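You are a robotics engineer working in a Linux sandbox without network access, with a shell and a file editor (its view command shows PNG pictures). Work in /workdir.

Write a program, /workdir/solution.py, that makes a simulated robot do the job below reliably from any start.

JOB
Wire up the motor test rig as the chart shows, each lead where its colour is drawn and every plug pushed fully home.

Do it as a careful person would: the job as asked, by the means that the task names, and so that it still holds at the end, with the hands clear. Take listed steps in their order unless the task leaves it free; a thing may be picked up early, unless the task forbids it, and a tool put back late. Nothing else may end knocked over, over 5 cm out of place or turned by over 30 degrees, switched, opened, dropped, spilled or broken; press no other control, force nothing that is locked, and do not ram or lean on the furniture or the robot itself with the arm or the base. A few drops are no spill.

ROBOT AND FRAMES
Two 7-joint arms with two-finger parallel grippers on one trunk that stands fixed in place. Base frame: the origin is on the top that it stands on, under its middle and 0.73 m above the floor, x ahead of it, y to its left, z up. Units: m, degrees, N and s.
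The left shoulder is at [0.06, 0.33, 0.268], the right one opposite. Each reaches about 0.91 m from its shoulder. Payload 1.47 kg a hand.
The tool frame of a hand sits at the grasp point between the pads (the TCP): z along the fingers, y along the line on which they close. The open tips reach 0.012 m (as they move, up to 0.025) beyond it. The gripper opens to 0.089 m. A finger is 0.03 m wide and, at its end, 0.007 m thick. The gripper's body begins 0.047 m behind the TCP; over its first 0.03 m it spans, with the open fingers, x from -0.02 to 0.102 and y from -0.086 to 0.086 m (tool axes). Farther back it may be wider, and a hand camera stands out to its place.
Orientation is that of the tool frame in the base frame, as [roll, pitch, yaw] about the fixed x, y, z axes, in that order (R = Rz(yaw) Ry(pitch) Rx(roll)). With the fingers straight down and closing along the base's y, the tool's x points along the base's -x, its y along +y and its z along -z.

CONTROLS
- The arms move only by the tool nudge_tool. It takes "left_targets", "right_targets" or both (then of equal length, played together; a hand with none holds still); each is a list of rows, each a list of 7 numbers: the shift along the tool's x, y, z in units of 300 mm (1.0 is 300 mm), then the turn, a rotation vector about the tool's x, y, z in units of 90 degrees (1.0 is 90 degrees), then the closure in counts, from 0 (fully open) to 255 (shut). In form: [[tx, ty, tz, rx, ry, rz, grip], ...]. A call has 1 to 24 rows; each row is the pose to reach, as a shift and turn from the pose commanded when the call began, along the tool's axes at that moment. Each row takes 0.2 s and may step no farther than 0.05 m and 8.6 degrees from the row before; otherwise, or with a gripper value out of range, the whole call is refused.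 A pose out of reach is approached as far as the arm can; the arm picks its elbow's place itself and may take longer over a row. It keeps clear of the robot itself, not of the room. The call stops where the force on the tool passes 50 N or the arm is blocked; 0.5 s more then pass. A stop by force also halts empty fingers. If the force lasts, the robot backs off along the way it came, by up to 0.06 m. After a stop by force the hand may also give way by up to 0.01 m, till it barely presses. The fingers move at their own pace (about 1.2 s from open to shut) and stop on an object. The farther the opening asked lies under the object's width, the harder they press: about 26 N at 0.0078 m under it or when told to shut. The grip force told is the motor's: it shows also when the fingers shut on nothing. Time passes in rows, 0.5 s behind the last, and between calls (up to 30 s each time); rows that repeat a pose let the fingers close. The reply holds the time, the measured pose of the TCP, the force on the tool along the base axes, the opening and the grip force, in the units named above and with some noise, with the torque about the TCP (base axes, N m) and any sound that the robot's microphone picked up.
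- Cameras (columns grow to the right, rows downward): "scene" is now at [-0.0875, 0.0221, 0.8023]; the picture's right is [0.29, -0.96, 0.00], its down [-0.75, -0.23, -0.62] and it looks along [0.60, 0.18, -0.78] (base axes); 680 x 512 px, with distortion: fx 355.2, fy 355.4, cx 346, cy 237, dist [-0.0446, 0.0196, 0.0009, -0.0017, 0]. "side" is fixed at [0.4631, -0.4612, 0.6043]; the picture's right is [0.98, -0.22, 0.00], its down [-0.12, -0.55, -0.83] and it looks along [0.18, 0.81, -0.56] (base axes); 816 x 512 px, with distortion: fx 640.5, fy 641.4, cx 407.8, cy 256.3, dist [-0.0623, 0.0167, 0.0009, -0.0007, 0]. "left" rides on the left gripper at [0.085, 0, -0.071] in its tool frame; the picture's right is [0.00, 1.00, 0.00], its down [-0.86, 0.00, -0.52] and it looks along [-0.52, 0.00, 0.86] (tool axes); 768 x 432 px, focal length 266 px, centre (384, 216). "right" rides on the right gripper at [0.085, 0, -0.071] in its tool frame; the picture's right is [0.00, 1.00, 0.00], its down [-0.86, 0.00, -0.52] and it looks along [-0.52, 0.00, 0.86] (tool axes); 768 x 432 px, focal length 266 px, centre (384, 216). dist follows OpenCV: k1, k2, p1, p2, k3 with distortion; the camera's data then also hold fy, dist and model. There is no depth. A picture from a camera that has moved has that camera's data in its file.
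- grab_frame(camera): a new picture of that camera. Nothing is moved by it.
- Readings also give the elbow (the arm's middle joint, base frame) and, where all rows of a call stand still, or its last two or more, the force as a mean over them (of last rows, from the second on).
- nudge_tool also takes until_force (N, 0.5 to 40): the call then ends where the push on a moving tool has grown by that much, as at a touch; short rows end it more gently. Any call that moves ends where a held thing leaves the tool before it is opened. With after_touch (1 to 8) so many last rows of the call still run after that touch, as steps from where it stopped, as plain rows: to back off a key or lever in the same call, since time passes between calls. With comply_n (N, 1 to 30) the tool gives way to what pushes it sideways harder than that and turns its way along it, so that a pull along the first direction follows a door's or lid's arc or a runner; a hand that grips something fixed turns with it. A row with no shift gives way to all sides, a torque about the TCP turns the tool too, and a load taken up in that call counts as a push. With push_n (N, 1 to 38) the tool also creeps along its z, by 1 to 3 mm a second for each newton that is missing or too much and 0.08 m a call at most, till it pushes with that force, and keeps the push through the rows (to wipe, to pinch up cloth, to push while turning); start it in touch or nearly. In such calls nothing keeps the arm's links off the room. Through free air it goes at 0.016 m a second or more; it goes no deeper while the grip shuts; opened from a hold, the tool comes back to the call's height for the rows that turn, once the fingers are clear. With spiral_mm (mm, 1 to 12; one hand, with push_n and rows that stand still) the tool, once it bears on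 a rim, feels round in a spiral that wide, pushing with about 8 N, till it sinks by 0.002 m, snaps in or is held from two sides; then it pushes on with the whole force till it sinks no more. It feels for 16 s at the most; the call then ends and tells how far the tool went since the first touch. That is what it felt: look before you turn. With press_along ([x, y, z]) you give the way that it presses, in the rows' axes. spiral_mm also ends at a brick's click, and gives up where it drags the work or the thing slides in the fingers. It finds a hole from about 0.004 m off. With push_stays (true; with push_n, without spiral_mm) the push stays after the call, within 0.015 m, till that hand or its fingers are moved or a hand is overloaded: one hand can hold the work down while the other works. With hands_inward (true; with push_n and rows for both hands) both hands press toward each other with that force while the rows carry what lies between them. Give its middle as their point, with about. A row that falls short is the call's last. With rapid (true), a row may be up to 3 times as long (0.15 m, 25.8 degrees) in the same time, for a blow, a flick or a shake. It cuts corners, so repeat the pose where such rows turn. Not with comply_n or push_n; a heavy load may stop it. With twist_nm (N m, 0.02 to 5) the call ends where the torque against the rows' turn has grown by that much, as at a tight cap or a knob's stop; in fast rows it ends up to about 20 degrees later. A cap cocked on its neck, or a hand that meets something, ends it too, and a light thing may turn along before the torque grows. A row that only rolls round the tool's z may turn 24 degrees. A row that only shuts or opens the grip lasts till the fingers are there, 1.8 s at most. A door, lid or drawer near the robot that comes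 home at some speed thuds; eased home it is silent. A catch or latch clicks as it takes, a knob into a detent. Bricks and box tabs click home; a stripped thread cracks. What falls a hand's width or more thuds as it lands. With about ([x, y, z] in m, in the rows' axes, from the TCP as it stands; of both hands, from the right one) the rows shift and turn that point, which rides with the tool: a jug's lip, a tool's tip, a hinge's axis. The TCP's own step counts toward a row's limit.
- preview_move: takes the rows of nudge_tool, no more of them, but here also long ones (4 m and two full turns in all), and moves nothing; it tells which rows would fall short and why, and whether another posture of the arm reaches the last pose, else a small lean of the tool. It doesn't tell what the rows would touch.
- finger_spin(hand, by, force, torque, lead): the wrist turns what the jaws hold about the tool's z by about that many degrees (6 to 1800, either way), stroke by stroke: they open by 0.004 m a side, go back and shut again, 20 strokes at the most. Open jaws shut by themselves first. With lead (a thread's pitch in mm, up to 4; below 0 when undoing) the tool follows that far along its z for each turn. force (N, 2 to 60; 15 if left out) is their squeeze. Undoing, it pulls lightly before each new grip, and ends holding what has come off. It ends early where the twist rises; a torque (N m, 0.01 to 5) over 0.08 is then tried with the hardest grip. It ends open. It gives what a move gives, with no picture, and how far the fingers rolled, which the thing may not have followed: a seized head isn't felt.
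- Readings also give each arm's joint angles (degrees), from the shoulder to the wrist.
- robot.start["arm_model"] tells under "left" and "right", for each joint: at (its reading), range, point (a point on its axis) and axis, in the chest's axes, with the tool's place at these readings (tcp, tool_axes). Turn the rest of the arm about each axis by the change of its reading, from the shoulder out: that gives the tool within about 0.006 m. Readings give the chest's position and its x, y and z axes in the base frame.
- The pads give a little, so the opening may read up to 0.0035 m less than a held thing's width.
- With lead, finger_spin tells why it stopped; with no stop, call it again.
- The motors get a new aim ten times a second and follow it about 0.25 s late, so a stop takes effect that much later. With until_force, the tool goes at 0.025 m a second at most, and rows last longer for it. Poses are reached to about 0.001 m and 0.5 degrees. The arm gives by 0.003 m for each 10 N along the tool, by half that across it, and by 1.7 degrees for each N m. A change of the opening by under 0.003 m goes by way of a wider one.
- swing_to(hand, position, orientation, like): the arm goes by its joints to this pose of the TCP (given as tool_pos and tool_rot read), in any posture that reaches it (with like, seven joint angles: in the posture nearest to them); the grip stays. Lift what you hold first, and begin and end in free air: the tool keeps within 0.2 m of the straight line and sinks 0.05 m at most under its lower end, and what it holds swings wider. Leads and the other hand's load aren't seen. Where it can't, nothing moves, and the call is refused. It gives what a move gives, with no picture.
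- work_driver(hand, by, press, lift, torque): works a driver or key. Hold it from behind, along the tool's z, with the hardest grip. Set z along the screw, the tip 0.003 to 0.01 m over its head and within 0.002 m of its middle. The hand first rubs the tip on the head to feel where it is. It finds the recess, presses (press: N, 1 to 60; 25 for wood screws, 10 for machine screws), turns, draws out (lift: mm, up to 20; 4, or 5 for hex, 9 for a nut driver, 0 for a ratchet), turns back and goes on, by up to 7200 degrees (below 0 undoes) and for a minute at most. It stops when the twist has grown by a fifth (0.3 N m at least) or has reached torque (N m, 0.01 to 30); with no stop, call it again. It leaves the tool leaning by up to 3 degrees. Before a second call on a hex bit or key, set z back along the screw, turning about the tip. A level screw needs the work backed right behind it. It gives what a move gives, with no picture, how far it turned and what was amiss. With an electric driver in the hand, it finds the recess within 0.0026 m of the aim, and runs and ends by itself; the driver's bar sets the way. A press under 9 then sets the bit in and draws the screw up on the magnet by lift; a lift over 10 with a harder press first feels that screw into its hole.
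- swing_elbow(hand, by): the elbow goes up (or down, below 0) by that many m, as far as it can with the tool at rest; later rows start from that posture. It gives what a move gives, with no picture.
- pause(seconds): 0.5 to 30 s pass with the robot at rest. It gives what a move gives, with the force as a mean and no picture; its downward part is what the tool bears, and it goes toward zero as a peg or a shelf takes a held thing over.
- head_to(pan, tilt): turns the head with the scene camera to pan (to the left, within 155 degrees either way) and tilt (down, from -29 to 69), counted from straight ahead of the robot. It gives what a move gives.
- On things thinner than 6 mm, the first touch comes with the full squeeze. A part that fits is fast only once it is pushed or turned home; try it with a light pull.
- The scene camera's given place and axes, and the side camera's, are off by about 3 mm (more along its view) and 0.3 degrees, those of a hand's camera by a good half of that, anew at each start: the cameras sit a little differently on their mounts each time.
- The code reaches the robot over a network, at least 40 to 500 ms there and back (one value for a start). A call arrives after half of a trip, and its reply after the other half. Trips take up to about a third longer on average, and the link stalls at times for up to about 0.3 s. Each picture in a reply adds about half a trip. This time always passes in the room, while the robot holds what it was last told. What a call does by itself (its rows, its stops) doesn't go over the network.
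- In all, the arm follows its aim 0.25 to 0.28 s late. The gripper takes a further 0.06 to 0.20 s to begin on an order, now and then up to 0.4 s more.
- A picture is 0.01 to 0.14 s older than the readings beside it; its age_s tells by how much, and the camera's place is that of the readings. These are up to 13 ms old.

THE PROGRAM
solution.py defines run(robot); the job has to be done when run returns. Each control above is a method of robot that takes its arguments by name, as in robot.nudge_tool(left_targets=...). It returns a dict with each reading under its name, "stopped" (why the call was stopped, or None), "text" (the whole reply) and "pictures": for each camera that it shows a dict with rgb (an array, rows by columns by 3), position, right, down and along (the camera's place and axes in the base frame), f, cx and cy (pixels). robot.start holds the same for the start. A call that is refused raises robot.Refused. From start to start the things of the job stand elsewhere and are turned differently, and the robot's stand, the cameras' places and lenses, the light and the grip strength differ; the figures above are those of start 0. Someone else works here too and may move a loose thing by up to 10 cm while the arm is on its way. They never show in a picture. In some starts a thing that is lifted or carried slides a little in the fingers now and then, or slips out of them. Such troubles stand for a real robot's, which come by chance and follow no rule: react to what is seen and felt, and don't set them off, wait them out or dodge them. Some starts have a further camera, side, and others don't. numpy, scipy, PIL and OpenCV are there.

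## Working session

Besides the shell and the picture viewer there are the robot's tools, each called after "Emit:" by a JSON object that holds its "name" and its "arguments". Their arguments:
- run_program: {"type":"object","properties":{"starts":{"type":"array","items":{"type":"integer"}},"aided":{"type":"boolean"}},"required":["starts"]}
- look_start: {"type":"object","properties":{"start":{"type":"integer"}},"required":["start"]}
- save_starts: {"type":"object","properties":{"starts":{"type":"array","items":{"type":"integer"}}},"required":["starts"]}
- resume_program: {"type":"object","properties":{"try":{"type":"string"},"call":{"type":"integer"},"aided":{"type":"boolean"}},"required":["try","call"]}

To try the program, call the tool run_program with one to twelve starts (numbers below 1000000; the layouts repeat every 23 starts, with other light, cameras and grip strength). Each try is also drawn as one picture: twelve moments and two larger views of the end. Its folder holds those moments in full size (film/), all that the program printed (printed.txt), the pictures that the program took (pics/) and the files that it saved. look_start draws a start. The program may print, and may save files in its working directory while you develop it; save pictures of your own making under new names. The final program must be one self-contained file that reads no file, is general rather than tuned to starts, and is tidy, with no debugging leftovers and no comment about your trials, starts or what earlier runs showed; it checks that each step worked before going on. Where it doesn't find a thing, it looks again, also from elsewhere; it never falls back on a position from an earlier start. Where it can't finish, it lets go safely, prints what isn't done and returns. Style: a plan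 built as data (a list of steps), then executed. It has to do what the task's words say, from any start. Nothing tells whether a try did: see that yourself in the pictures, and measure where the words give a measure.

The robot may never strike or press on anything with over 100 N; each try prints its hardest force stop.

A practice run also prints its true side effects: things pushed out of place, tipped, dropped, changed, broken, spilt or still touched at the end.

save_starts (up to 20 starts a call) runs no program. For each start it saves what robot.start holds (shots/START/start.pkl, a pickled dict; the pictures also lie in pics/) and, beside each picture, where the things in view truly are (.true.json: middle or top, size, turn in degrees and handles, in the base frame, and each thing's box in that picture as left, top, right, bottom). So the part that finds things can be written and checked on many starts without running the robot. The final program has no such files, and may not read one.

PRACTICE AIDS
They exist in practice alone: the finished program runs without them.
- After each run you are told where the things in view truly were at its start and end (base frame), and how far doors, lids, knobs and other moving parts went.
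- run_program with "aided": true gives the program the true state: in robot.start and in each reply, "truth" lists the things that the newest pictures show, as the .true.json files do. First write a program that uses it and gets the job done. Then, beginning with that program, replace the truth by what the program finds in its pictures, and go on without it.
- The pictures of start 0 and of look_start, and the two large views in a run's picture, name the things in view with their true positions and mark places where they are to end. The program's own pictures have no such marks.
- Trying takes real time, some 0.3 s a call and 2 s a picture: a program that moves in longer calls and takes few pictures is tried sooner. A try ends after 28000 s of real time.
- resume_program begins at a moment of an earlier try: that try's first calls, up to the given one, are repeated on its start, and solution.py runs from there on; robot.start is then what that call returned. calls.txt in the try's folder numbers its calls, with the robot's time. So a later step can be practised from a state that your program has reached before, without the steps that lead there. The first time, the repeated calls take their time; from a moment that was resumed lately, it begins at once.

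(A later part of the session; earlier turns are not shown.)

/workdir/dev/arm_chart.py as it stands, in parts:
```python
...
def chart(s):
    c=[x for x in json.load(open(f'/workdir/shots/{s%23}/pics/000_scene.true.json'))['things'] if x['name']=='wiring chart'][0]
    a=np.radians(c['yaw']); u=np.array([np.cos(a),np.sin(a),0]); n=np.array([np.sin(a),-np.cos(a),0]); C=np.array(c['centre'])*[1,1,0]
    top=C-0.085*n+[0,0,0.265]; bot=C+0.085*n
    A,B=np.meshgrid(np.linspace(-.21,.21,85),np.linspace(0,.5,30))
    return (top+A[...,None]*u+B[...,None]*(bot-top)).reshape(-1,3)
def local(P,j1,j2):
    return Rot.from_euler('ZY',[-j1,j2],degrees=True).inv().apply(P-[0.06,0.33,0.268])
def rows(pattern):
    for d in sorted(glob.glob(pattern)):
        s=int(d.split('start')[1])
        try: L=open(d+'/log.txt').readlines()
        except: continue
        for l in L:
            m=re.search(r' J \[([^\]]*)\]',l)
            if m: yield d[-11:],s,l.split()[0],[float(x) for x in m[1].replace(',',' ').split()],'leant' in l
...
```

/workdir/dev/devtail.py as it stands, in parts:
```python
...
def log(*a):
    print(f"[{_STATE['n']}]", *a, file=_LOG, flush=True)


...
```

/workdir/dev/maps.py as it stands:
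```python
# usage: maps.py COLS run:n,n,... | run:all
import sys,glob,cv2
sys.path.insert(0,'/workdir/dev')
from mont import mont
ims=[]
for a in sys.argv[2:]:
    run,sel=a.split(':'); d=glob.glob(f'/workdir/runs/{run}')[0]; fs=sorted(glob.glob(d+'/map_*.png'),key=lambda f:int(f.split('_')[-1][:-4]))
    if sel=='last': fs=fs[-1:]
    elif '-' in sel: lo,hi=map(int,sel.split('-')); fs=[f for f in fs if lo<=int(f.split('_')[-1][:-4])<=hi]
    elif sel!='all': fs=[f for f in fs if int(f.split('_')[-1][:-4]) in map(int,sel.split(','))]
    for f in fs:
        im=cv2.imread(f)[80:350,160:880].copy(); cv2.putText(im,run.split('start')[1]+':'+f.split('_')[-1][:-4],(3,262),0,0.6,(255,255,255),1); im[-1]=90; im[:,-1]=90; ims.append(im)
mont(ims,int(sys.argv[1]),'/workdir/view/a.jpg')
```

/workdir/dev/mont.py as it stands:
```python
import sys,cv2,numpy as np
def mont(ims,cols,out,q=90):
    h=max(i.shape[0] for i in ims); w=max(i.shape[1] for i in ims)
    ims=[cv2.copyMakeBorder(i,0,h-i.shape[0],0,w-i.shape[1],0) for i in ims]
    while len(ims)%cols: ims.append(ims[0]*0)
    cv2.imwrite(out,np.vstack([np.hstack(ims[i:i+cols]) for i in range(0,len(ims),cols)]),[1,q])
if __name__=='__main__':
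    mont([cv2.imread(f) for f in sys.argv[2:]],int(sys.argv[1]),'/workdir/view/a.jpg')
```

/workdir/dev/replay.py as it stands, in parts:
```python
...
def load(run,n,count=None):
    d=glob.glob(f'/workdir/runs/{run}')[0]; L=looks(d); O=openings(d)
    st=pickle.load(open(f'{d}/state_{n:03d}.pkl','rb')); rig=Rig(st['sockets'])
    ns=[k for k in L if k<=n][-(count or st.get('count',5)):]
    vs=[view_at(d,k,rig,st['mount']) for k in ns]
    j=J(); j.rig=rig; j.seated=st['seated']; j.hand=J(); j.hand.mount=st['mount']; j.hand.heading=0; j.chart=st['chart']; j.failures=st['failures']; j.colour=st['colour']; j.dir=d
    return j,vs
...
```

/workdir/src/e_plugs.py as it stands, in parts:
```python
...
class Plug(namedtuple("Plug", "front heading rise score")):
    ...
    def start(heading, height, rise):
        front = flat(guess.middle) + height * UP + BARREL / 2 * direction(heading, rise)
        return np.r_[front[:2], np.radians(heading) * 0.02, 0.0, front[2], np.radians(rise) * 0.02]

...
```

Emit:
{"name": "run_program", "arguments": {"starts": [29,30,32,33,39,41,43,44,45]}}

```text
start 29: the program ran to its end; ended at 533 s after 350 calls; force stops 0; side effects: none; picture: runs/023_start29/film.png
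truly, at the start (base frame, m): red test lead middle [0.445, 0.053, 0.002]; red test plug middle [0.548, 0.107, 0.006], turned -133.0 degrees; red test plug middle [0.522, 0.14, 0.006], turned -174.0 degrees; yellow test lead middle [0.414, 0.127, 0.002]; yellow test plug middle [0.49, 0.214, 0.006], turned -104.0 degrees; yellow test plug middle [0.454, 0.236, 0.006], turned -135.0 degrees; green test lead middle [0.673, 0.362, 0.002]; green test plug middle [0.578, 0.262, 0.006], turned 41.0 degrees; green test plug middle [0.557, 0.299, 0.006], turned 27.0 degrees; black test lead middle [0.806, 0.411, 0.002]; black test plug middle [0.733, 0.296, 0.006], turned 61.0 degrees; black test plug middle [0.701, 0.324, 0.006], turned 48.0 degrees; wiring chart middle [0.375, 0.538, 0.133], turned 47.0 degrees
truly, at the end (base frame, m): red test lead middle [0.503, 0.182, 0.023]; red test plug middle [0.498, 0.321, 0.042], turned 86.0 degrees; red test plug middle [0.363, 0.187, 0.042], turned -137.0 degrees; yellow test lead middle [0.546, 0.232, 0.021]; yellow test plug middle [0.556, 0.379, 0.042], turned -168.0 degrees; yellow test plug middle [0.402, 0.225, 0.042], turned 34.0 degrees; green test lead middle [0.733, 0.421, 0.017]; green test plug middle [0.594, 0.417, 0.042], turned -171.0 degrees; green test plug middle [0.652, 0.475, 0.042], turned 44.0 degrees; black test lead middle [0.645, 0.329, 0.022]; black test plug middle [0.46, 0.283, 0.042], turned -165.0 degrees; black test plug middle [0.69, 0.513, 0.042], turned -125.0 degrees; wiring chart middle [0.375, 0.538, 0.133], turned 47.0 degrees
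All eight plugs are home, as the chart shows.

start 30: the program ran to its end; ended at 811 s after 430 calls; force stops 0; side effects: none; picture: runs/023_start30/film.png
truly, at the start (base frame, m): red test lead middle [0.526, 0.121, 0.003]; red test plug middle [0.632, 0.18, 0.006], turned -64.0 degrees; red test plug middle [0.597, 0.204, 0.006], turned -56.0 degrees; yellow test lead middle [0.466, 0.139, 0.003]; yellow test plug middle [0.544, 0.211, 0.006], turned 75.0 degrees; yellow test plug middle [0.528, 0.244, 0.006], turned -103.0 degrees; green test lead middle [0.703, 0.484, 0.003]; green test plug middle [0.644, 0.364, 0.006], turned 57.0 degrees; green test plug middle [0.609, 0.387, 0.006], turned 57.0 degrees; black test lead middle [0.768, 0.447, 0.002]; black test plug middle [0.734, 0.316, 0.006], turned 79.0 degrees; black test plug middle [0.696, 0.332, 0.006], turned 66.0 degrees; wiring chart middle [0.391, 0.547, 0.133], turned 45.0 degrees
truly, at the end (base frame, m): red test lead middle [0.494, 0.178, 0.023]; red test plug middle [0.498, 0.321, 0.042], turned -125.0 degrees; red test plug middle [0.364, 0.187, 0.042], turned 60.0 degrees; yellow test lead middle [0.546, 0.233, 0.021]; yellow test plug middle [0.556, 0.379, 0.042], turned -126.0 degrees; yellow test plug middle [0.402, 0.225, 0.042], turned -136.0 degrees; green test lead middle [0.723, 0.364, 0.018]; green test plug middle [0.594, 0.417, 0.042], turned 28.0 degrees; green test plug middle [0.652, 0.475, 0.042], turned 45.0 degrees; black test lead middle [0.645, 0.328, 0.021]; black test plug middle [0.46, 0.283, 0.042], turned -142.0 degrees; black test plug middle [0.69, 0.513, 0.042], turned -135.0 degrees; wiring chart middle [0.391, 0.547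, 0.133], turned 45.0 degrees
All eight plugs are home, as the chart shows.

start 32: the program ran to its end; ended at 643 s after 369 calls; force stops 0; side effects: none; picture: runs/023_start32/film.png
truly, at the start (base frame, m): red test lead middle [0.456, 0.091, 0.002]; red test plug middle [0.567, 0.128, 0.006], turned -142.0 degrees; red test plug middle [0.546, 0.164, 0.006], turned 177.0 degrees; yellow test lead middle [0.439, 0.194, 0.002]; yellow test plug middle [0.54, 0.252, 0.006], turned -123.0 degrees; yellow test plug middle [0.513, 0.284, 0.006], turned -154.0 degrees; green test lead middle [0.73, 0.497, 0.002]; green test plug middle [0.66, 0.38, 0.006], turned 63.0 degrees; green test plug middle [0.628, 0.406, 0.006], turned 50.0 degrees; black test lead middle [0.767, 0.385, 0.002]; black test plug middle [0.677, 0.283, 0.006], turned 52.0 degrees; black test plug middle [0.65, 0.315, 0.006], turned 39.0 degrees; wiring chart middle [0.325, 0.518, 0.133], turned 50.0 degrees
truly, at the end (base frame, m): red test lead middle [0.503, 0.181, 0.023]; red test plug middle [0.498, 0.321, 0.042], turned 48.0 degrees; red test plug middle [0.363, 0.187, 0.042], turned -138.0 degrees; yellow test lead middle [0.546, 0.235, 0.023]; yellow test plug middle [0.556, 0.379, 0.042], turned -143.0 degrees; yellow test plug middle [0.402, 0.225, 0.042], turned -135.0 degrees; green test lead middle [0.719, 0.357, 0.017]; green test plug middle [0.594, 0.417, 0.042], turned -146.0 degrees; green test plug middle [0.652, 0.475, 0.042], turned 45.0 degrees; black test lead middle [0.646, 0.329, 0.024]; black test plug middle [0.46, 0.283, 0.042], turned -144.0 degrees; black test plug middle [0.69, 0.513, 0.042], turned -87.0 degrees; wiring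 chart middle [0.325, 0.518, 0.133], turned 50.0 degrees
All eight plugs are home, as the chart shows.

start 33: the program ran to its end; ended at 776 s after 430 calls; force stops 0; side effects: none; picture: runs/023_start33/film.png
truly, at the start (base frame, m): red test lead middle [0.536, 0.092, 0.002]; red test plug middle [0.629, 0.16, 0.006], turned -124.0 degrees; red test plug middle [0.599, 0.189, 0.006], turned -165.0 degrees; yellow test lead middle [0.439, 0.124, 0.002]; yellow test plug middle [0.536, 0.187, 0.006], turned -120.0 degrees; yellow test plug middle [0.507, 0.218, 0.006], turned -150.0 degrees; green test lead middle [0.662, 0.418, 0.002]; green test plug middle [0.594, 0.3, 0.006], turned 63.0 degrees; green test plug middle [0.561, 0.326, 0.006], turned 51.0 degrees; black test lead middle [0.756, 0.362, 0.002]; black test plug middle [0.671, 0.257, 0.006], turned 54.0 degrees; black test plug middle [0.642, 0.288, 0.006], turned 41.0 degrees; wiring chart middle [0.369, 0.519, 0.133], turned 50.0 degrees
truly, at the end (base frame, m): red test lead middle [0.5, 0.182, 0.024]; red test plug middle [0.498, 0.321, 0.042], turned -134.0 degrees; red test plug middle [0.363, 0.187, 0.042], turned -138.0 degrees; yellow test lead middle [0.547, 0.233, 0.022]; yellow test plug middle [0.556, 0.379, 0.042], turned 46.0 degrees; yellow test plug middle [0.402, 0.225, 0.042], turned 32.0 degrees; green test lead middle [0.709, 0.353, 0.017]; green test plug middle [0.594, 0.417, 0.042], turned -135.0 degrees; green test plug middle [0.652, 0.475, 0.042], turned 44.0 degrees; black test lead middle [0.644, 0.329, 0.023]; black test plug middle [0.46, 0.283, 0.042], turned -159.0 degrees; black test plug middle [0.69, 0.513, 0.042],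 turned -13.0 degrees; wiring chart middle [0.369, 0.519, 0.133], turned 50.0 degrees
Trying to wire the green lead: the left hand was stopped on its way.
Trying to wire the red lead: row 1 steps farther than a row can; nothing moved.
All eight plugs are home, as the chart shows.

start 39: the program ran to its end; ended at 706 s after 443 calls; force stops 0; side effects: none; picture: runs/023_start39/film.png
truly, at the start (base frame, m): red test lead middle [0.563, 0.101, 0.002]; red test plug middle [0.633, 0.194, 0.006], turned -86.0 degrees; red test plug middle [0.595, 0.213, 0.006], turned -142.0 degrees; yellow test lead middle [0.498, 0.169, 0.002]; yellow test plug middle [0.573, 0.257, 0.006], turned -103.0 degrees; yellow test plug middle [0.536, 0.278, 0.006], turned -134.0 degrees; green test lead middle [0.708, 0.486, 0.003]; green test plug middle [0.642, 0.37, 0.006], turned 54.0 degrees; green test plug middle [0.608, 0.395, 0.006], turned 55.0 degrees; black test lead middle [0.77, 0.395, 0.002]; black test plug middle [0.719, 0.269, 0.006], turned 71.0 degrees; black test plug middle [0.683, 0.291, 0.006], turned 58.0 degrees; wiring chart middle [0.301, 0.512, 0.133], turned 43.0 degrees
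truly, at the end (base frame, m): red test lead middle [0.501, 0.183, 0.022]; red test plug middle [0.498, 0.321, 0.042], turned -82.0 degrees; red test plug middle [0.364, 0.187, 0.042], turned -137.0 degrees; yellow test lead middle [0.547, 0.233, 0.021]; yellow test plug middle [0.556, 0.379, 0.042], turned -99.0 degrees; yellow test plug middle [0.402, 0.225, 0.042], turned -130.0 degrees; green test lead middle [0.704, 0.347, 0.016]; green test plug middle [0.594, 0.417, 0.042], turned -57.0 degrees; green test plug middle [0.652, 0.475, 0.042], turned 45.0 degrees; black test lead middle [0.644, 0.328, 0.022]; black test plug middle [0.46, 0.283, 0.042], turned 77.0 degrees; black test plug middle [0.69, 0.513, 0.042], turned -148.0 degrees; wiring chart middle [0.301, 0.512, 0.133], turned 43.0 degrees
All eight plugs are home, as the chart shows.

start 41: the program ran to its end; ended at 628 s after 379 calls; force stops 0; side effects: none; picture: runs/023_start41/film.png
truly, at the start (base frame, m): red test lead middle [0.471, 0.075, 0.002]; red test plug middle [0.562, 0.147, 0.006], turned -122.0 degrees; red test plug middle [0.531, 0.174, 0.006], turned -164.0 degrees; yellow test lead middle [0.425, 0.157, 0.002]; yellow test plug middle [0.522, 0.22, 0.006], turned -120.0 degrees; yellow test plug middle [0.493, 0.251, 0.006], turned -151.0 degrees; green test lead middle [0.646, 0.396, 0.002]; green test plug middle [0.575, 0.28, 0.006], turned 62.0 degrees; green test plug middle [0.543, 0.307, 0.006], turned 49.0 degrees; black test lead middle [0.743, 0.317, 0.002]; black test plug middle [0.636, 0.234, 0.006], turned 41.0 degrees; black test plug middle [0.615, 0.27, 0.006], turned 28.0 degrees; wiring chart middle [0.317, 0.507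, 0.133], turned 32.0 degrees
truly, at the end (base frame, m): red test lead middle [0.503, 0.182, 0.023]; red test plug middle [0.498, 0.321, 0.042], turned -73.0 degrees; red test plug middle [0.364, 0.187, 0.042], turned -146.0 degrees; yellow test lead middle [0.547, 0.233, 0.021]; yellow test plug middle [0.556, 0.379, 0.042], turned -141.0 degrees; yellow test plug middle [0.402, 0.225, 0.042], turned -53.0 degrees; green test lead middle [0.723, 0.385, 0.018]; green test plug middle [0.594, 0.417, 0.042], turned 54.0 degrees; green test plug middle [0.652, 0.475, 0.042], turned 46.0 degrees; black test lead middle [0.646, 0.329, 0.023]; black test plug middle [0.46, 0.283, 0.042], turned -137.0 degrees; black test plug middle [0.69, 0.513, 0.042], turned 58.0 degrees; wiring chart middle [0.317, 0.507, 0.133], turned 32.0 degrees
Trying to wire the black lead: row 1 steps farther than a row can; nothing moved.
All eight plugs are home, as the chart shows.

start 43: the program ran to its end; ended at 628 s after 421 calls; force stops 0; side effects: none; picture: runs/023_start43/film.png
truly, at the start (base frame, m): red test lead middle [0.462, 0.089, 0.002]; red test plug middle [0.574, 0.122, 0.006], turned -144.0 degrees; red test plug middle [0.554, 0.16, 0.006], turned 175.0 degrees; yellow test lead middle [0.377, 0.116, 0.002]; yellow test plug middle [0.484, 0.16, 0.006], turned -131.0 degrees; yellow test plug middle [0.462, 0.195, 0.006], turned -162.0 degrees; green test lead middle [0.651, 0.328, 0.002]; green test plug middle [0.554, 0.229, 0.006], turned 42.0 degrees; green test plug middle [0.539, 0.268, 0.006], turned 6.0 degrees; black test lead middle [0.757, 0.381, 0.002]; black test plug middle [0.703, 0.256, 0.006], turned 70.0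 degrees; black test plug middle [0.668, 0.278, 0.006], turned 57.0 degrees; wiring chart middle [0.345, 0.515, 0.133], turned 38.0 degrees
truly, at the end (base frame, m): red test lead middle [0.463, 0.144, 0.022]; red test plug middle [0.462, 0.286, 0.042], turned -125.0 degrees; red test plug middle [0.328, 0.151, 0.042], turned 169.0 degrees; yellow test lead middle [0.511, 0.198, 0.021]; yellow test plug middle [0.52, 0.344, 0.042], turned -131.0 degrees; yellow test plug middle [0.366, 0.19, 0.042], turned -128.0 degrees; green test lead middle [0.693, 0.389, 0.018]; green test plug middle [0.559, 0.382, 0.042], turned 82.0 degrees; green test plug middle [0.617, 0.44, 0.042], turned -139.0 degrees; black test lead middle [0.611, 0.295, 0.022]; black test plug middle [0.424, 0.247, 0.042], turned -146.0 degrees; black test plug middle [0.655, 0.478, 0.042], turned -132.0 degrees; wiring chart middle [0.345, 0.515, 0.133], turned 38.0 degrees
All eight plugs are home, as the chart shows.

start 44: the program ran to its end; ended at 722 s after 427 calls; force stops 0; side effects: none; picture: runs/023_start44/film.png
truly, at the start (base frame, m): red test lead middle [0.481, 0.031, 0.002]; red test plug middle [0.57, 0.105, 0.006], turned -121.0 degrees; red test plug middle [0.538, 0.132, 0.006], turned -162.0 degrees; yellow test lead middle [0.357, 0.131, 0.002]; yellow test plug middle [0.466, 0.173, 0.006], turned -132.0 degrees; yellow test plug middle [0.444, 0.208, 0.006], turned -163.0 degrees; green test lead middle [0.679, 0.33, 0.002]; green test plug middle [0.612, 0.223, 0.006], turned -41.0 degrees; green test plug middle [0.569, 0.238, 0.006], turned 36.0 degrees; black test lead middle [0.79, 0.347, 0.003]; black test plug middle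 [0.674, 0.263, 0.006], turned -43.0 degrees; black test plug middle [0.661, 0.328, 0.006], turned -145.0 degrees; wiring chart middle [0.385, 0.552, 0.133], turned 48.0 degrees
truly, at the end (base frame, m): red test lead middle [0.503, 0.182, 0.023]; red test plug middle [0.498, 0.321, 0.042], turned -158.0 degrees; red test plug middle [0.364, 0.187, 0.042], turned -96.0 degrees; yellow test lead middle [0.547, 0.233, 0.021]; yellow test plug middle [0.556, 0.379, 0.042], turned 58.0 degrees; yellow test plug middle [0.402, 0.225, 0.042], turned -134.0 degrees; green test lead middle [0.712, 0.369, 0.02]; green test plug middle [0.594, 0.417, 0.042], turned 45.0 degrees; green test plug middle [0.652, 0.475, 0.042], turned -122.0 degrees; black test lead middle [0.649, 0.332, 0.022]; black test plug middle [0.46, 0.283, 0.042], turned -166.0 degrees; black test plug middle [0.69, 0.513, 0.042], turned -142.0 degrees; wiring chart middle [0.385, 0.552, 0.133], turned 48.0 degrees
Trying to wire the green lead: something lies under the fingers.
Trying to wire the green lead: something lies under the fingers.
All eight plugs are home, as the chart shows.

start 45: the program ran to its end; ended at 770 s after 495 calls; force stops 0; side effects: none; picture: runs/023_start45/film.png
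truly, at the start (base frame, m): red test lead middle [0.529, 0.128, 0.002]; red test plug middle [0.62, 0.2, 0.006], turned -124.0 degrees; red test plug middle [0.589, 0.227, 0.006], turned -164.0 degrees; yellow test lead middle [0.471, 0.14, 0.004]; yellow test plug middle [0.531, 0.239, 0.006], turned 155.0 degrees; yellow test plug middle [0.49, 0.254, 0.006], turned 169.0 degrees; green test lead middle [0.693, 0.437, 0.002]; green test plug middle [0.625, 0.319, 0.006], turned 63.0 degrees; green test plug middle [0.592, 0.346, 0.006], turned 50.0 degrees; black test lead middle [0.785, 0.431, 0.002]; black test plug middle [0.738, 0.304, 0.006], turned 73.0 degrees; black test plug middle [0.701, 0.324, 0.006], turned 60.0 degrees; wiring chart middle [0.369, 0.54, 0.133], turned 47.0 degrees
truly, at the end (base frame, m): red test lead middle [0.505, 0.185, 0.022]; red test plug middle [0.498, 0.321, 0.042], turned -142.0 degrees; red test plug middle [0.364, 0.187, 0.042], turned 140.0 degrees; yellow test lead middle [0.509, 0.222, 0.026]; yellow test plug middle [0.556, 0.379, 0.042], turned -76.0 degrees; yellow test plug middle [0.402, 0.225, 0.042], turned -120.0 degrees; green test lead middle [0.714, 0.355, 0.017]; green test plug middle [0.594, 0.417, 0.042], turned -127.0 degrees; green test plug middle [0.652, 0.475, 0.042], turned -120.0 degrees; black test lead middle [0.644, 0.329, 0.023]; black test plug middle [0.46, 0.283, 0.042], turned -140.0 degrees; black test plug middle [0.69, 0.513, 0.042], turned 33.0 degrees; wiring chart middle [0.369, 0.54, 0.133], turned 47.0 degrees
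Trying to wire the green lead: row 1 steps farther than a row can; nothing moved.
Trying to wire the yellow lead: row 1 steps farther than a row can; nothing moved.
Trying to wire the red lead: the left hand was stopped on its way.
All eight plugs are home, as the chart shows.
```

```bash
cd /workdir && python3 dev/brief.py 023 -s | sed -E 's/SPIRAL \[([^]]*)\] (T|F)[a-z]*/S[\1]\2/g'
```

```text
== 023_start29
36g=6 15N 74g:S[0.2 4.6 0.7]F=5 20N 118y:S[ 1.7 0.5 -0.1]T=1 19N 156y:S[0.3 6.4 1. ]F=4 17N 195b=7 17N 236b=2 16N 275r=0 18N 312r=3 19N 349a
J1 range -86 30
== 023_start30
35g=5 15N 79g:b96 109g:b32 140g=6 19N 180y:S[-0.6 4.6 0. ]F=1 18N 215y:S[-0.7 3.6 -0.9]F=4 16N 253b=7 17N 294b:S[-0.2 5.6 -0.5]F=2 21N 333r=3 17N 369r:b96 393r:S[ 0.6 1.2 -0.5]T=0 17N 429a
J1 range -57 20
== 023_start32
36g=6 17N 80g=5 19N 120y=1 15N 162y=4 17N 202b=7 18N 247b=2 19N 288r:S[-0.1 4.1 0.1]F=0 18N 330r:S[ 0.8 1.3 -0.4]T=3 16N 368a
J1 range -77 30
== 023_start33
39g !the left hand was stopped on its way 62g=6 17N 104g=5 16N 142y:S[1.6 1.9 0.2]T=1 18N 182y=4 16N 221b=7 17N 263b=2 18N 302r:S[0.3 5. 0. ]F=3 18N 338r:b52 363r:S[0.4 4.7 0.9]F:ROCK -4:ROCK -4:ROCK 12 !row 1 steps farther than a row can; nothing moved:PRESS 0 {0: np.float64(0.004), 1: np.float64(0.001), 2: np.float64(-0.002), 3: np.float64(-0.001), 4: np.float64(0.001), 5: np.float64(-0.001), 6: np.float64(0.0), 7: np.float64(-0.001)}=0 17N 428a
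J1 range -68 30
== 023_start39
33g=5 16N 71g:b144 98g:b120 124g:b22 154g=6 15N 193y=1 15N 227y:S[-1.3 5.2 -2.7]F=4 18N 264b=7 17N 302b=2 19N 339r=3 18N 378r:b68 406r:S[-1.2 -0.2 -0.8]T=0 21N 442a
J1 range -52 29
== 023_start41
34g:S[ 1.1 -0.4 -0.4]T=6 17N 75g:S[ 0.6 -0.4 -0.2]T=5 15N 113y:S[-0.3 1.2 -2.7]F=1 16N 150y=4 19N 191b:S[ 0.3 1. -0.5]T=7 17N 230b:S[0.1 4.1 0.6]F:ROCK -4:ROCK -4:ROCK 12 !row 1 steps farther than a row can; nothing moved:PRESS 2 {1: np.float64(-0.001), 2: np.float64(0.001), 4: np.float64(-0.001), 5: np.float64(-0.001), 6: np.float64(-0.001), 7: np.float64(-0.002)}=2 21N 295r:S[1. 0.8 0.4]F=0 19N 338r=3 21N 377a
J1 range -81 21
== 023_start43
38g=6 16N 77g=5 19N 123y=1 16N 163y:S[0.4 2.4 0.3]T=4 16N 200b=7 15N 239b=2 22N 276r=3 20N 313r:b136 343r:b60 376r=0 19N 420a
J1 range -62 12
== 023_start44
36g=6 17N 77g !something lies under the fingers 100g !something lies under the fingers 121g:b72 146g:S[-0.3 3.6 0.6]F=5 19N 187y=1 20N 229y=4 17N 266b=7 19N 308b=2 17N 351r=0 21N 390r:S[ 1.3 -0.2 -0.4]T=3 15N 426a
J1 range -52 36
== 023_start45
35g:S[0.2 5.2 0.1]F:ROCK -4:ROCK -4:ROCK 12 !row 1 steps farther than a row can; nothing moved:PRESS 6 {6: np.float64(0.003)}=6 18N 110g=5 15N 148y:S[0.7 6.4 0.6]F:ROCK -4:ROCK -4:ROCK 12 !row 1 steps farther than a row can; nothing moved:PRESS 1 {1: np.float64(0.004), 5: np.float64(-0.001), 6: np.float64(0.001)}=1 16N 223y=4 16N 262b:b12 286b:S[ 0.9 0.8 -0.4]T=7 18N 326b:b7 351b:S[ 0.5 1. -0.8]T=2 16N 385r !the left hand was stopped on its way 414r:S[ 1. 1.6 -1.3]T=3 18N 453r:S[0.6 4. 0.7]F=0 17N 492a
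J1 range -55 23
```

```bash
cd /workdir && for s in 33 41 45; do grep -B17 -A3 "TROUBLE row 1" runs/023_start$s/log.txt | grep -v "look$" | sed -E 's/ +/ /g; s/J \[[^]]*\]//; s/ t[0-9.]+ unz//; s/stopped in row.*//; s/op 0.011[0-9]?//' | cut -c1-110; echo; done
```

```text
 .374 [475.6 286.8 88.8] h128.5  F [-0.8 -0.8 -0.4]  {'until_force': 5} 
 .375 [388.2 185.8 87.5] h135.0  F [ 0.4 -0.1 0.2]  {'until_force': 6} 
[376] in hand None believed [-20.5477 0. 19.7 ]
 .377 [389. 159.6 61.4] h135.0  F [ 0.7 -0.6 -0.1]  {'until_force': 6} 
 .378 [389.5 150.8 62.6] h135.0  F [ 0.2 1.2 -1.2]  {'until_force': 5} 
[378] first push [0.0011 0.0153 0.001 ] False
 .379 [388.8 140.2 62.5] h134.6  F [-0.6 0.8 -1. ]  {'push_n': 9, 'press_along': [-1, 0, 0], 'spiral_mm': 7} 
[379] SPIRAL [0.4 4.7 0.9] False
 .380 [388.8 140. 62.8] h135.0  F [-1.5 6.7 -2.3]  
 .381 [388.7 139.9 63. ] h135.0  F [-0.4 9.9 -2.1]  
 .382 [388.6 139.6 63.2] h135.0  F [-2.8 15.4 0.5] op 0.0121 
[382] ROCK -4
 .383 [388.6 137.7 64.4] h135.0  F [-1.1 15.9 -0.4]  
[383] ROCK -4
 .384 [388.5 135.9 65.3] h135.0  F [-0.8 17.3 -5.4]  
[384] ROCK 12
[384] TROUBLE row 1 steps farther than a row can; nothing moved
 .385 [388.4 135.7 63.4] h134.4  F [ 1.3 1.2 -4. ]  {'until_force': 3} 
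 .386 [388.4 135.8 63.4] h134.4  F [-0.1 1.1 0.2] op 0.0192 
 .387 [388.3 135.1 89. ] h134.4  F [ 0.3 0.1 -1. ] op 0.0192 

[240] in hand None believed [-18.6578 0. 20. ]
 .241 [525. 157.8 63.9] h135.0  F [ 0.6 -0.3 -0.1]  {'until_force': 6} 
 .242 [524.9 157.9 64. ] h135.0  F [-0.2 0.1 -0.6]  {'until_force': 6} 
 .243 [524.9 157.9 62.8] h135.0  F [ 0.5 -0.8 -0.9]  {'until_force': 6} 
 .244 [524.8 147.6 62. ] h134.7  F [ 0.3 -0.6 -1.1]  {'until_force': 5} 
[244] first push [-0.0002 0.0132 -0.0005] False
 .245 [525.2 138.5 63.1] h135.3  F [0.9 0.5 0.2]  {'push_n': 9, 'press_along': [-1, 0, 0], 'spiral_mm': 7} 
[245] SPIRAL [0.1 4.1 0.6] False
 .246 [525.1 138.5 63.3] h134.7  F [-0.9 4.9 -0.2]  
 .247 [525. 138.3 63.5] h134.7  F [-1.1 8.9 -2.6]  
 .248 [524.7 138.2 63.6] h134.7  F [-1.3 13.2 0.1]  
 .249 [524.6 137.1 63.7] h134.7  F [-0.3 20.2 -2.9]  
[249] ROCK -4
 .250 [524.6 134.8 65. ] h134.7  F [ 0.1 17.4 -2.5]  
[250] ROCK -4
 .251 [524.6 133.1 65.6] h134.7  F [ 1.5 20. -4.8]  
[251] ROCK 12
[251] TROUBLE row 1 steps farther than a row can; nothing moved
 .252 [524.9 133.4 64.8] h134.9  F [-0.1 1.3 -2.7]  {'until_force': 3} 
 .253 [524.8 133.2 65.8] h134.9  F [0.6 0.2 0. ] op 0.0187 
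 .254 [524.8 133.2 86.7] h134.9  F [ 0.5 -0.1 0.3] op 0.0187 

 .48 [796.9 158.1 65.5] h135.0  F [0.7 0.4 0.3]  {'until_force': 6} 
 .49 [795.6 158.6 65.4] h135.0  F [ 0.1 -0.5 -0.3]  {'until_force': 6} 
 .50 [796.3 157.2 65.4] h135.1  F [ 0.1 -0.1 -0.6]  {'until_force': 6} 
 .51 [795.9 148.8 65.6] h135.2  F [ 1.3 -0. -1.7]  {'until_force': 5} 
[51] first push [-0.0003 0.0151 0.0005] False
 .52 [796.4 138.9 65.2] h135.1  F [ 0.6 0.8 -0.7]  {'push_n': 9, 'press_along': [-1, 0, 0], 'spiral_mm': 7} 
[52] SPIRAL [0.2 5.2 0.1] False
 .53 [796.2 138.9 65.3] h135.2  F [ 0.6 4.3 -0.2]  
 .54 [796.1 138.7 65.5] h135.2  F [0.8 8.8 1.3]  
 .55 [796.2 138.2 65.9] h135.2  F [ 1.4 12.3 -3.2]  
 .56 [796.2 137.9 65.9] h135.2  F [ 0.5 14.6 -0.2]  
 .57 [796.1 137.3 66.1] h135.2  F [ 1.3 17.5 -0.8]  
[57] ROCK -4
 .58 [795.9 135.1 66.8] h135.2  F [ 2.1 17.3 -2.1]  
[58] ROCK -4
 .59 [796.2 132.5 67.3] h135.2  F [ 2.1 15.6 -1.7]  
[59] ROCK 12
[59] TROUBLE row 1 steps farther than a row can; nothing moved
 .60 [796.3 132.7 67.1] h134.4  F [1.2 1.8 0.5]  {'until_force': 3} 
 .61 [796.3 132.5 67. ] h134.4  F [ 0.3 -1. -0.5] op 0.0193 
 .62 [795.5 133.2 87.7] h134.4  F [ 0.1 0.3 -0.1] op 0.0193 
--
[161] in hand None believed [-18.4244 0. 22.1747]
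 .162 [441.2 157. 67.6] h135.0  F [0.1 0.2 0.1]  {'until_force': 6} 
 .163 [441.1 157.1 66. ] h135.0  F [ 0.4 0.2 -0.2]  {'until_force': 6} 
 .164 [441.9 157.6 66. ] h135.0  F [ 0. -0.1 -0.8]  {'until_force': 6} 
 .165 [442.2 157.9 64.5] h135.0  F [ 0. -0.1 0.5]  {'until_force': 6} 
 .166 [442.2 149.2 65.2] h134.9  F [ 0.7 0.7 -0.3]  {'until_force': 5} 
[166] first push [-0.0002 0.0158 0.0003] False
 .167 [443.1 139.8 65.5] h135.3  F [ 1.1 1.5 -0.9]  {'push_n': 9, 'press_along': [-1, 0, 0], 'spiral_mm': 7} 
[167] SPIRAL [0.7 6.4 0.6] False
 .168 [443.1 139.7 65.7] h134.9  F [-1.3 6.2 0.4]  
 .169 [443.1 139.4 66. ] h134.9  F [-0.8 10.5 -0.6]  
 .170 [442.9 138.9 66.7] h134.9  F [-2.5 16.8 -3.3]  
[170] ROCK -4
 .171 [442.7 137.1 68.4] h134.9  F [ 1.2 17. -3.9]  
[171] ROCK -4
 .172 [442.5 134.6 68.9] h134.9  F [ 1.3 16.3 -5. ]  
[172] ROCK 12
[172] TROUBLE row 1 steps farther than a row can; nothing moved
 .173 [442.6 134.6 67.5] h134.8  F [ 0.9 1.8 -2.6]  {'until_force': 3} 
 .174 [442.6 134.8 68.5] h134.8  F [ 0.6 0.4 -0.4] op 0.0192 
 .175 [443.1 134.2 87.4] h134.8  F [ 0.9 -0.5 -0.1] op 0.0192 
```

```bash
cd /workdir && f(){ grep -v "look$" | sed -E 's/ +/ /g; s/ t[0-9.]+ unz//; s/stopped in row ([0-9]+).*/STOP \1/' | cut -c1-170; echo; }; grep -B9 -A3 "TROUBLE the left" runs/023_start33/log.txt | f;  grep -B7 -A3 "TROUBLE the left" runs/023_start45/log.txt | f; grep -B7 -A1 "TROUBLE some" runs/023_start44/log.txt | f; head -8 runs/023_start29/log.txt | f; python3 dev/maps.py 2 023_start44:77,100,121,146 023_start45:385,414
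```

```text
 .43 [637.2 178.8 88.2] h231.6 J [ 8. 24. -6. 108.] F [ 0. -0.6 -0.3] op 0.0188 
[44] refit (-3,52,5.5 h231 r0.0 s0.89) 1.0 None
 .45 [635.3 169. 30.7] h231.3 J [ 8. 29. -6. 112.] F [-1.4 -0.1 -0.5] op 0.0188 {'until_force': 3} 
 .46 [636.6 168.4 27.3] h231.2 J [ 8. 29. -6. 112.] F [-0.3 0.3 0.3] op 0.0188 {'until_force': 2.5} STOP 5
 .47 [636.5 168.3 27.3] h231.2 J [ 8. 29. -6. 112.] F [ 0.1 -1.1 -0.2] op 0.0116 
[47] gripped -0.3 0.0116
 .48 [637.8 178.3 87.2] h231.2 J [ 8. 24. -6. 108.] F [ 0. -0.3 0.2] op 0.011 {'until_force': 5} 
 .49 [639.3 179. 86.6] h231.3 J [ 8. 24. -6. 109.] F [0.1 0.1 1. ] op 0.0001 {'until_force': 5} STOP 2
[49] TROUBLE the left hand was stopped on its way
 .50 [637.8 180.3 87.4] h231.3 J [ 8. 24. -6. 109.] F [ 0.1 -0.3 0.1] op 0.0107 
 .51 [637.4 180.5 144.5] h231.3 J [ 6. 15. -6. 113.] F [-0.4 -0.2 -1.2] op 0.0107 
 .52 [698.8 235.5 146.4] h135.0 J [-14. 23. 12. 104.] F [-0.1 0.1 0.5] op 0.0882 

 .392 [559. 258.2 28. ] h49.0 J [-11. 31. 25. 114.] F [ 0.6 -1.8 0.6] op 0.0178 {'until_force': 2.5} STOP 3
 .393 [557.7 257.9 27.8] h49.0 J [-11. 31. 25. 114.] F [-0.6 0.6 -0.8] op 0.0112 
[393] gripped 2.5 0.0112
 .394 [558. 257.9 30. ] h49.0 J [-11. 31. 25. 114.] F [-0.4 1.1 0. ] op 0.0112 
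 .395 [527.3 259.4 28.4] h49.0 J [ -9. 29. 26. 117.] F [ 0.8 -1.3 0. ] op 0.0112 {'until_force': 4} 
 .396 [526. 260.1 91.9] h49.0 J [-12. 22. 30. 116.] F [-0.1 0. -0.7] op 0.0112 {'until_force': 5} 
 .397 [400. 187.6 85.7] h128.6 J [ -1. 1. 28. 143.] F [ 3.7 -2. -0.4] op 0.0112 {'until_force': 6} STOP 11
[397] TROUBLE the left hand was stopped on its way
 .398 [400.7 187.9 50.6] h128.0 J [ -1. 7. 27. 144.] F [ 3.3 -1.8 0. ] op 0.0112 {'until_force': 3} STOP 3
 .399 [401.4 187.5 51.7] h128.0 J [ -0. 6. 27. 144.] F [ 0.8 -0.4 0.5] op 0.0194 
 .400 [397.4 190.4 86.3] h128.0 J [ -1. 1. 28. 142.] F [-0.4 0.8 0. ] op 0.0194 

 .78 [539.5 236.3 144.9] h135.1 J [-29. 6. 41. 130.] F [-0.6 -0.8 -0.7] op 0.0187 
 .79 [625.2 271.2 144.9] h223.9 J [-8. 27. 19. 97.] F [ 0. -0.7 0.5] op 0.0187 
 .80 [625.7 270.5 87. ] h223.9 J [ -7. 31. 18. 100.] F [-0.4 -0.1 0.1] op 0.0187 
[81] refit (-13,154,5.5 h224 r0.0 s1.00) 1.0 None
 .82 [625.4 270.4 29. ] h223.8 J [ -7. 37. 18. 101.] F [-1.3 -0.7 0.3] op 0.0187 {'until_force': 3} 
 .83 [625.4 270.5 28.9] h223.9 J [ -7. 37. 17. 101.] F [-1.1 0.1 0.4] op 0.0187 {'until_force': 2.5} STOP 3
[83] TROUBLE something lies under the fingers
 .84 [625.6 270.3 86.7] h223.9 J [ -8. 31. 19. 100.] F [ 0.7 0.8 -0.8] op 0.0187 
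--
 .101 [540.1 236.5 144.5] h135.0 J [-26. 6. 37. 130.] F [-0.3 -0.3 0. ] op 0.0185 
 .102 [625.4 269.8 144.4] h224.0 J [-7. 26. 17. 97.] F [ 0.4 -0.3 0.7] op 0.0185 
 .103 [625.4 269.8 86.6] h224.0 J [ -8. 31. 18. 100.] F [ 0.3 0.1 -0.1] op 0.0185 
[104] refit (-13,154,5.5 h224 r0.0 s1.00) 1.0 None
 .105 [625.9 270. 29.3] h224.0 J [ -6. 37. 16. 101.] F [-0.1 -0.4 1.1] op 0.0185 {'until_force': 3} 
 .106 [625.9 270.2 29.3] h224.0 J [ -6. 37. 16. 101.] F [-0.3 0. 1.2] op 0.0185 {'until_force': 2.5} STOP 3
[106] TROUBLE something lies under the fingers
 .107 [625.6 269.5 87.5] h224.0 J [ -7. 31. 17. 100.] F [ 0.1 -0. 0.4] op 0.0185 

 .1 [142.8 452.1 332.6] h360.0 J [ 30. -20. -10. 120.] F [-1.6 0.1 -0.1] op 0.0888 
 .2 [586.5 79.8 312.4] h330.0 J [-86. -38. 61. 115.] F [0. 0.4 0.3] op 0.0889 
 .3 [564.7 140.4 300.2] h230.0 J [-66. -18. 61. 113.] F [ 0.1 -0.2 -0.4] op 0.0889 
 .4 [552. 183.6 280.2] h135.0 J [-44. -12. 46. 119.] F [0.1 0.6 0. ] op 0.0889 
 .5 [552. 183.6 280.3] h135.0 J [-44. -12. 46. 119.] F [ 0.8 -0.3 0. ] op 0.0889 elbow ['left hand out of reach, approached as far as the arm can: row 1']
 .7 [680. 170.1 140.9] h135.1 J [-23. 40. 38. 83.] F [-0.6 -0.6 0.4] op 0.0889 
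 .8 [680.2 169.3 142.4] h135.1 J [-5. 34. 11. 84.] F [-0.6 0.3 -0.6] op 0.0889 elbow ['left hand out of reach, approached as far as the arm can: row 1']
```

View /workdir/view/a.jpg

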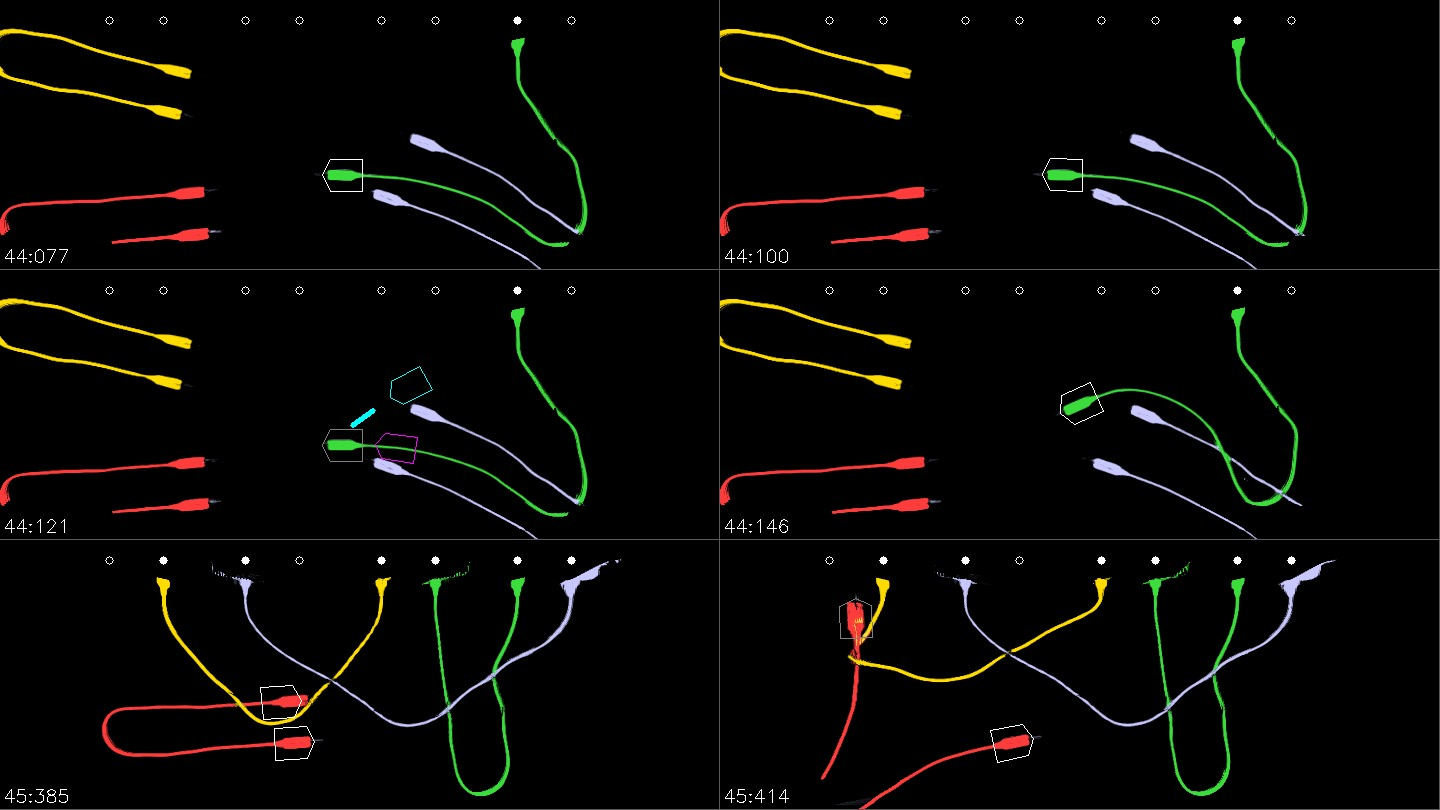

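```bash
cd /workdir && python3 - <<'EOF'
import sys,pickle; sys.path.insert(0,'dev')
from arm_chart import *
best={}
for d,s,n,J,hit in rows('/workdir/runs/0[12]*'):
    if len(J)>4 and not d.endswith('start0') and 0: continue
    L=local(chart(s),J[0],0)
    m=(L[:,1]<0)&(L[:,1]>-0.11)
    if not m.any(): continue
    r=np.hypot(L[m,0],L[m,2]); k=r.argmin()
    if r[k]<best.get(d,(9,))[0]: best[d]=(r[k],n,J[:3],L[m][k].round(3))
for d,v in sorted(best.items(),key=lambda x:x[1][0])[:14]: print(d,f'{v[0]:.3f}',*v[1:])
for s in range(23):
    st=pickle.load(open(f'shots/{s}/start.pkl','rb')); print(s,np.round(st['left_joint angles'][:4]),np.round(st['left_tool_pos'],2),end=' | ' if s%2==0 else '\n')
EOF
grep -l "" runs/010_*/printed.txt; for d in runs/02[03]*; do echo -n "${d: -2} "; sed -n 2,4p $d/log.txt | grep -oE "J \[[^]]*\]" | tr -d '.' | tr -s ' ' | tr '\n' ' '; echo; done
```

```text
/010_start0 0.004 .57 [-138.3, -28.5, 125.8] [ 0.002 -0.108 -0.003]
010_start14 0.018 .92 [-132.6, -37.2, 125.1] [-0.018 -0.11  -0.003]
/010_start3 0.044 .86 [-132.1, -61.7, 116.1] [ 0.038 -0.107 -0.021]
020_start25 0.083 .363 [-47.0, 26.0, 31.0] [ 0.083 -0.015 -0.003]
020_start28 0.085 .225 [-50.0, 17.0, 36.0] [ 0.083 -0.002 -0.021]
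023_start32 0.091 .2 [-77.0, -31.0, 58.0] [ 0.088 -0.058 -0.026]
017_start36 0.092 .2 [-78.0, -31.0, 58.0] [ 0.086 -0.095 -0.03 ]
/010_start8 0.099 .91 [-98.9, 45.8, 101.5] [ 0.098 -0.108 -0.017]
020_start27 0.099 .65 [-43.0, 24.0, 26.0] [ 0.095 -0.    -0.03 ]
020_start24 0.100 .2 [-70.0, -25.0, 54.0] [ 0.098 -0.054 -0.021]
017_start34 0.106 .2 [-54.0, -19.0, 42.0] [ 0.105 -0.025 -0.012]
/012_start0 0.107 .98 [-54.0, 18.0, 40.0] [ 0.107 -0.011 -0.008]
/016_start0 0.108 .2 [-52.0, -18.0, 41.0] [ 0.107 -0.008 -0.008]
016_start14 0.108 .148 [-48.0, 25.0, 32.0] [ 0.108 -0.028 -0.003]
0 [-52. -41.  34. 130.] [0.37 0.35 0.32] | 1 [-58. -57.  29. 147.] [0.3  0.39 0.27]
2 [-50. -21.  21. 130.] [0.4  0.5  0.27] | 3 [-48. -34.  28. 127.] [0.39 0.38 0.33]
4 [-60. -22.  35. 124.] [0.43 0.46 0.3 ] | 5 [-69. -23.  38. 120.] [0.42 0.49 0.31]
6 [-75. -18.  47. 112.] [0.45 0.48 0.33] | 7 [-52. -42.  20. 138.] [0.32 0.45 0.3 ]
8 [-94. -37.  16. 123.] [0.16 0.6  0.38] | 9 [-68. -18.  44. 116.] [0.46 0.45 0.31]
10 [-45. -36.  25. 128.] [0.37 0.38 0.33] | 11 [-46. -38.  22. 130.] [0.35 0.4  0.34]
12 [-86. -26.  46. 119.] [0.4  0.53 0.32] | 13 [-59. -37.  24. 128.] [0.34 0.46 0.34]
14 [-49. -39.  26. 130.] [0.36 0.39 0.33] | 15 [-55. -33.  22. 137.] [0.35 0.49 0.27]
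16 [-74. -40.  39. 123.] [0.38 0.43 0.35] | 17 [-54. -43.  28. 126.] [0.35 0.38 0.36]
18 [-64. -27.  37. 118.] [0.42 0.44 0.35] | 19 [-62. -27.  27. 133.] [0.37 0.51 0.27]
20 [-66. -21.  37. 120.] [0.43 0.48 0.31] | 21 [-80. -26.  44. 119.] [0.41 0.5  0.32]
22 [-52. -45.  24. 129.] [0.32 0.39 0.36] | runs/010_start0/printed.txt
runs/010_start14/printed.txt
runs/010_start3/printed.txt
runs/010_start8/printed.txt
24 J [-70 -25 54 116] J [-52 -12 51 113] J [-33 -10 36 120] 
25 J [-36 -15 28 117] J [-22 -8 24 113] J [-11 -9 16 120] 
27 J [-42 -16 33 117] J [-27 -8 29 113] J [-15 -9 20 120] 
28 J [-42 -16 33 117] J [-27 -8 29 113] J [-15 -9 20 120] 
40 J [-40 -16 32 117] J [-26 -8 27 113] J [-14 -9 19 120] 
42 J [-74 -28 56 116] J [-53 -13 52 113] J [-36 -11 39 119] 
29 J [-86 -38 61 115] J [-66 -18 61 113] J [-44 -12 46 119] 
30 J [-57 -20 45 117] J [-39 -10 39 113] J [-27 -10 31 120] 
32 J [-77 -31 58 116] J [-56 -14 54 113] J [-37 -11 40 120] 
33 J [-68 -24 53 117] J [-48 -11 47 112] J [-33 -11 36 120] 
39 J [-52 -18 41 117] J [-35 -9 36 113] J [-24 -10 28 120] 
41 J [-81 -35 60 116] J [-62 -15 59 112] J [-41 -12 43 119] 
43 J [-62 -21 49 116] J [-43 -10 44 113] J [-30 -10 34 120] 
44 J [-49 -17 39 117] J [-32 -9 33 113] J [-23 -10 27 120] 
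45 J [-55 -20 43 118] J [-37 -9 38 113] J [-27 -10 30 119] 
```

```bash
cd /workdir && python3 - <<'EOF'
import glob,re,json,numpy as np
for d in sorted(glob.glob('runs/017*')+glob.glob('runs/02[03]*')):
    s=int(d.split('start')[1]); T=json.load(open(f'shots/{s%23}/pics/000_scene.true.json'))['things']
    L=open(d+'/log.txt').read()
    m=re.search(r'rig \[(.*?)\] (\S+)',L); mid=np.array(m[1].split(),float); f=np.radians(float(m[2]))
    out=-np.array([np.cos(f),np.sin(f),0]); along=np.cross([0,0,1],out)
    r=[]
    for c in ('green','yellow','black','red'):
        l=re.search(rf'SURVEY {c} .*',L)[0]
        ts=[np.array(x['centre']) for x in T if x['name']==c+' test plug']
        es=[]
        for a,o,h in re.findall(r'\((-?\d+),(-?\d+),\S+ h(\d+)',l):
            p=mid+along*int(a)/1000+out*int(o)/1000-0.01*np.array([np.cos(np.radians(int(h))),np.sin(np.radians(int(h))),0])
            es.append(round(1000*min([np.linalg.norm((p-t)[:2]) for t in ts] or [np.nan]),0))
        r.append(c[0]+str([int(e) if e==e else -1 for e in es]))
    print(s,*r,end=' || ')
EOF
```

```text
26 g[0, 0] y[1, 2] b[1, 1] r[30, 2] || 34 g[1, 1] y[1, 2] b[5, 1] r[2, 2] || 35 g[0, 1] y[1, 1] b[2, 1] r[1, 1] || 36 g[2, 1] y[1, 1] b[1, 0] r[3, 2] || 38 g[1, 1] y[1, 1] b[2, 1] r[1, 0] || 24 g[1, 1] y[1, 1] b[1, 2] r[1, 1] || 25 g[1, 1] y[1, 1] b[2, 23] r[0, 1] || 27 g[1, 2] y[1, 0] b[2, 2] r[1, 1] || 28 g[1, 1] y[1, 1] b[1, 1] r[2, 1] || 40 g[1, 1] y[1, 1] b[0, 1] r[1, 3] || 42 g[0, 1] y[1, 2] b[1, 1] r[0, 1] || 29 g[0, 1] y[1, 1] b[1, 1] r[0, 0] || 30 g[2, 1] y[1, 0] b[2, 2] r[19, 1] || 32 g[1, 1] y[1, 1] b[1, 2] r[1, 1] || 33 g[1, 1] y[1, 2] b[0, 1] r[2, 0] || 39 g[1, 1] y[1, 1] b[14, 2] r[1, 1] || 41 g[1, 1] y[1, 1] b[1, 1] r[1, 2] || 43 g[0, 1] y[1, 1] b[2, 1] r[1, 1] || 44 g[1, 1] y[1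, 1] b[4, 1] r[1, 1] || 45 g[0, 0] y[2, 2] b[1, 2] r[2, 2] || 
```

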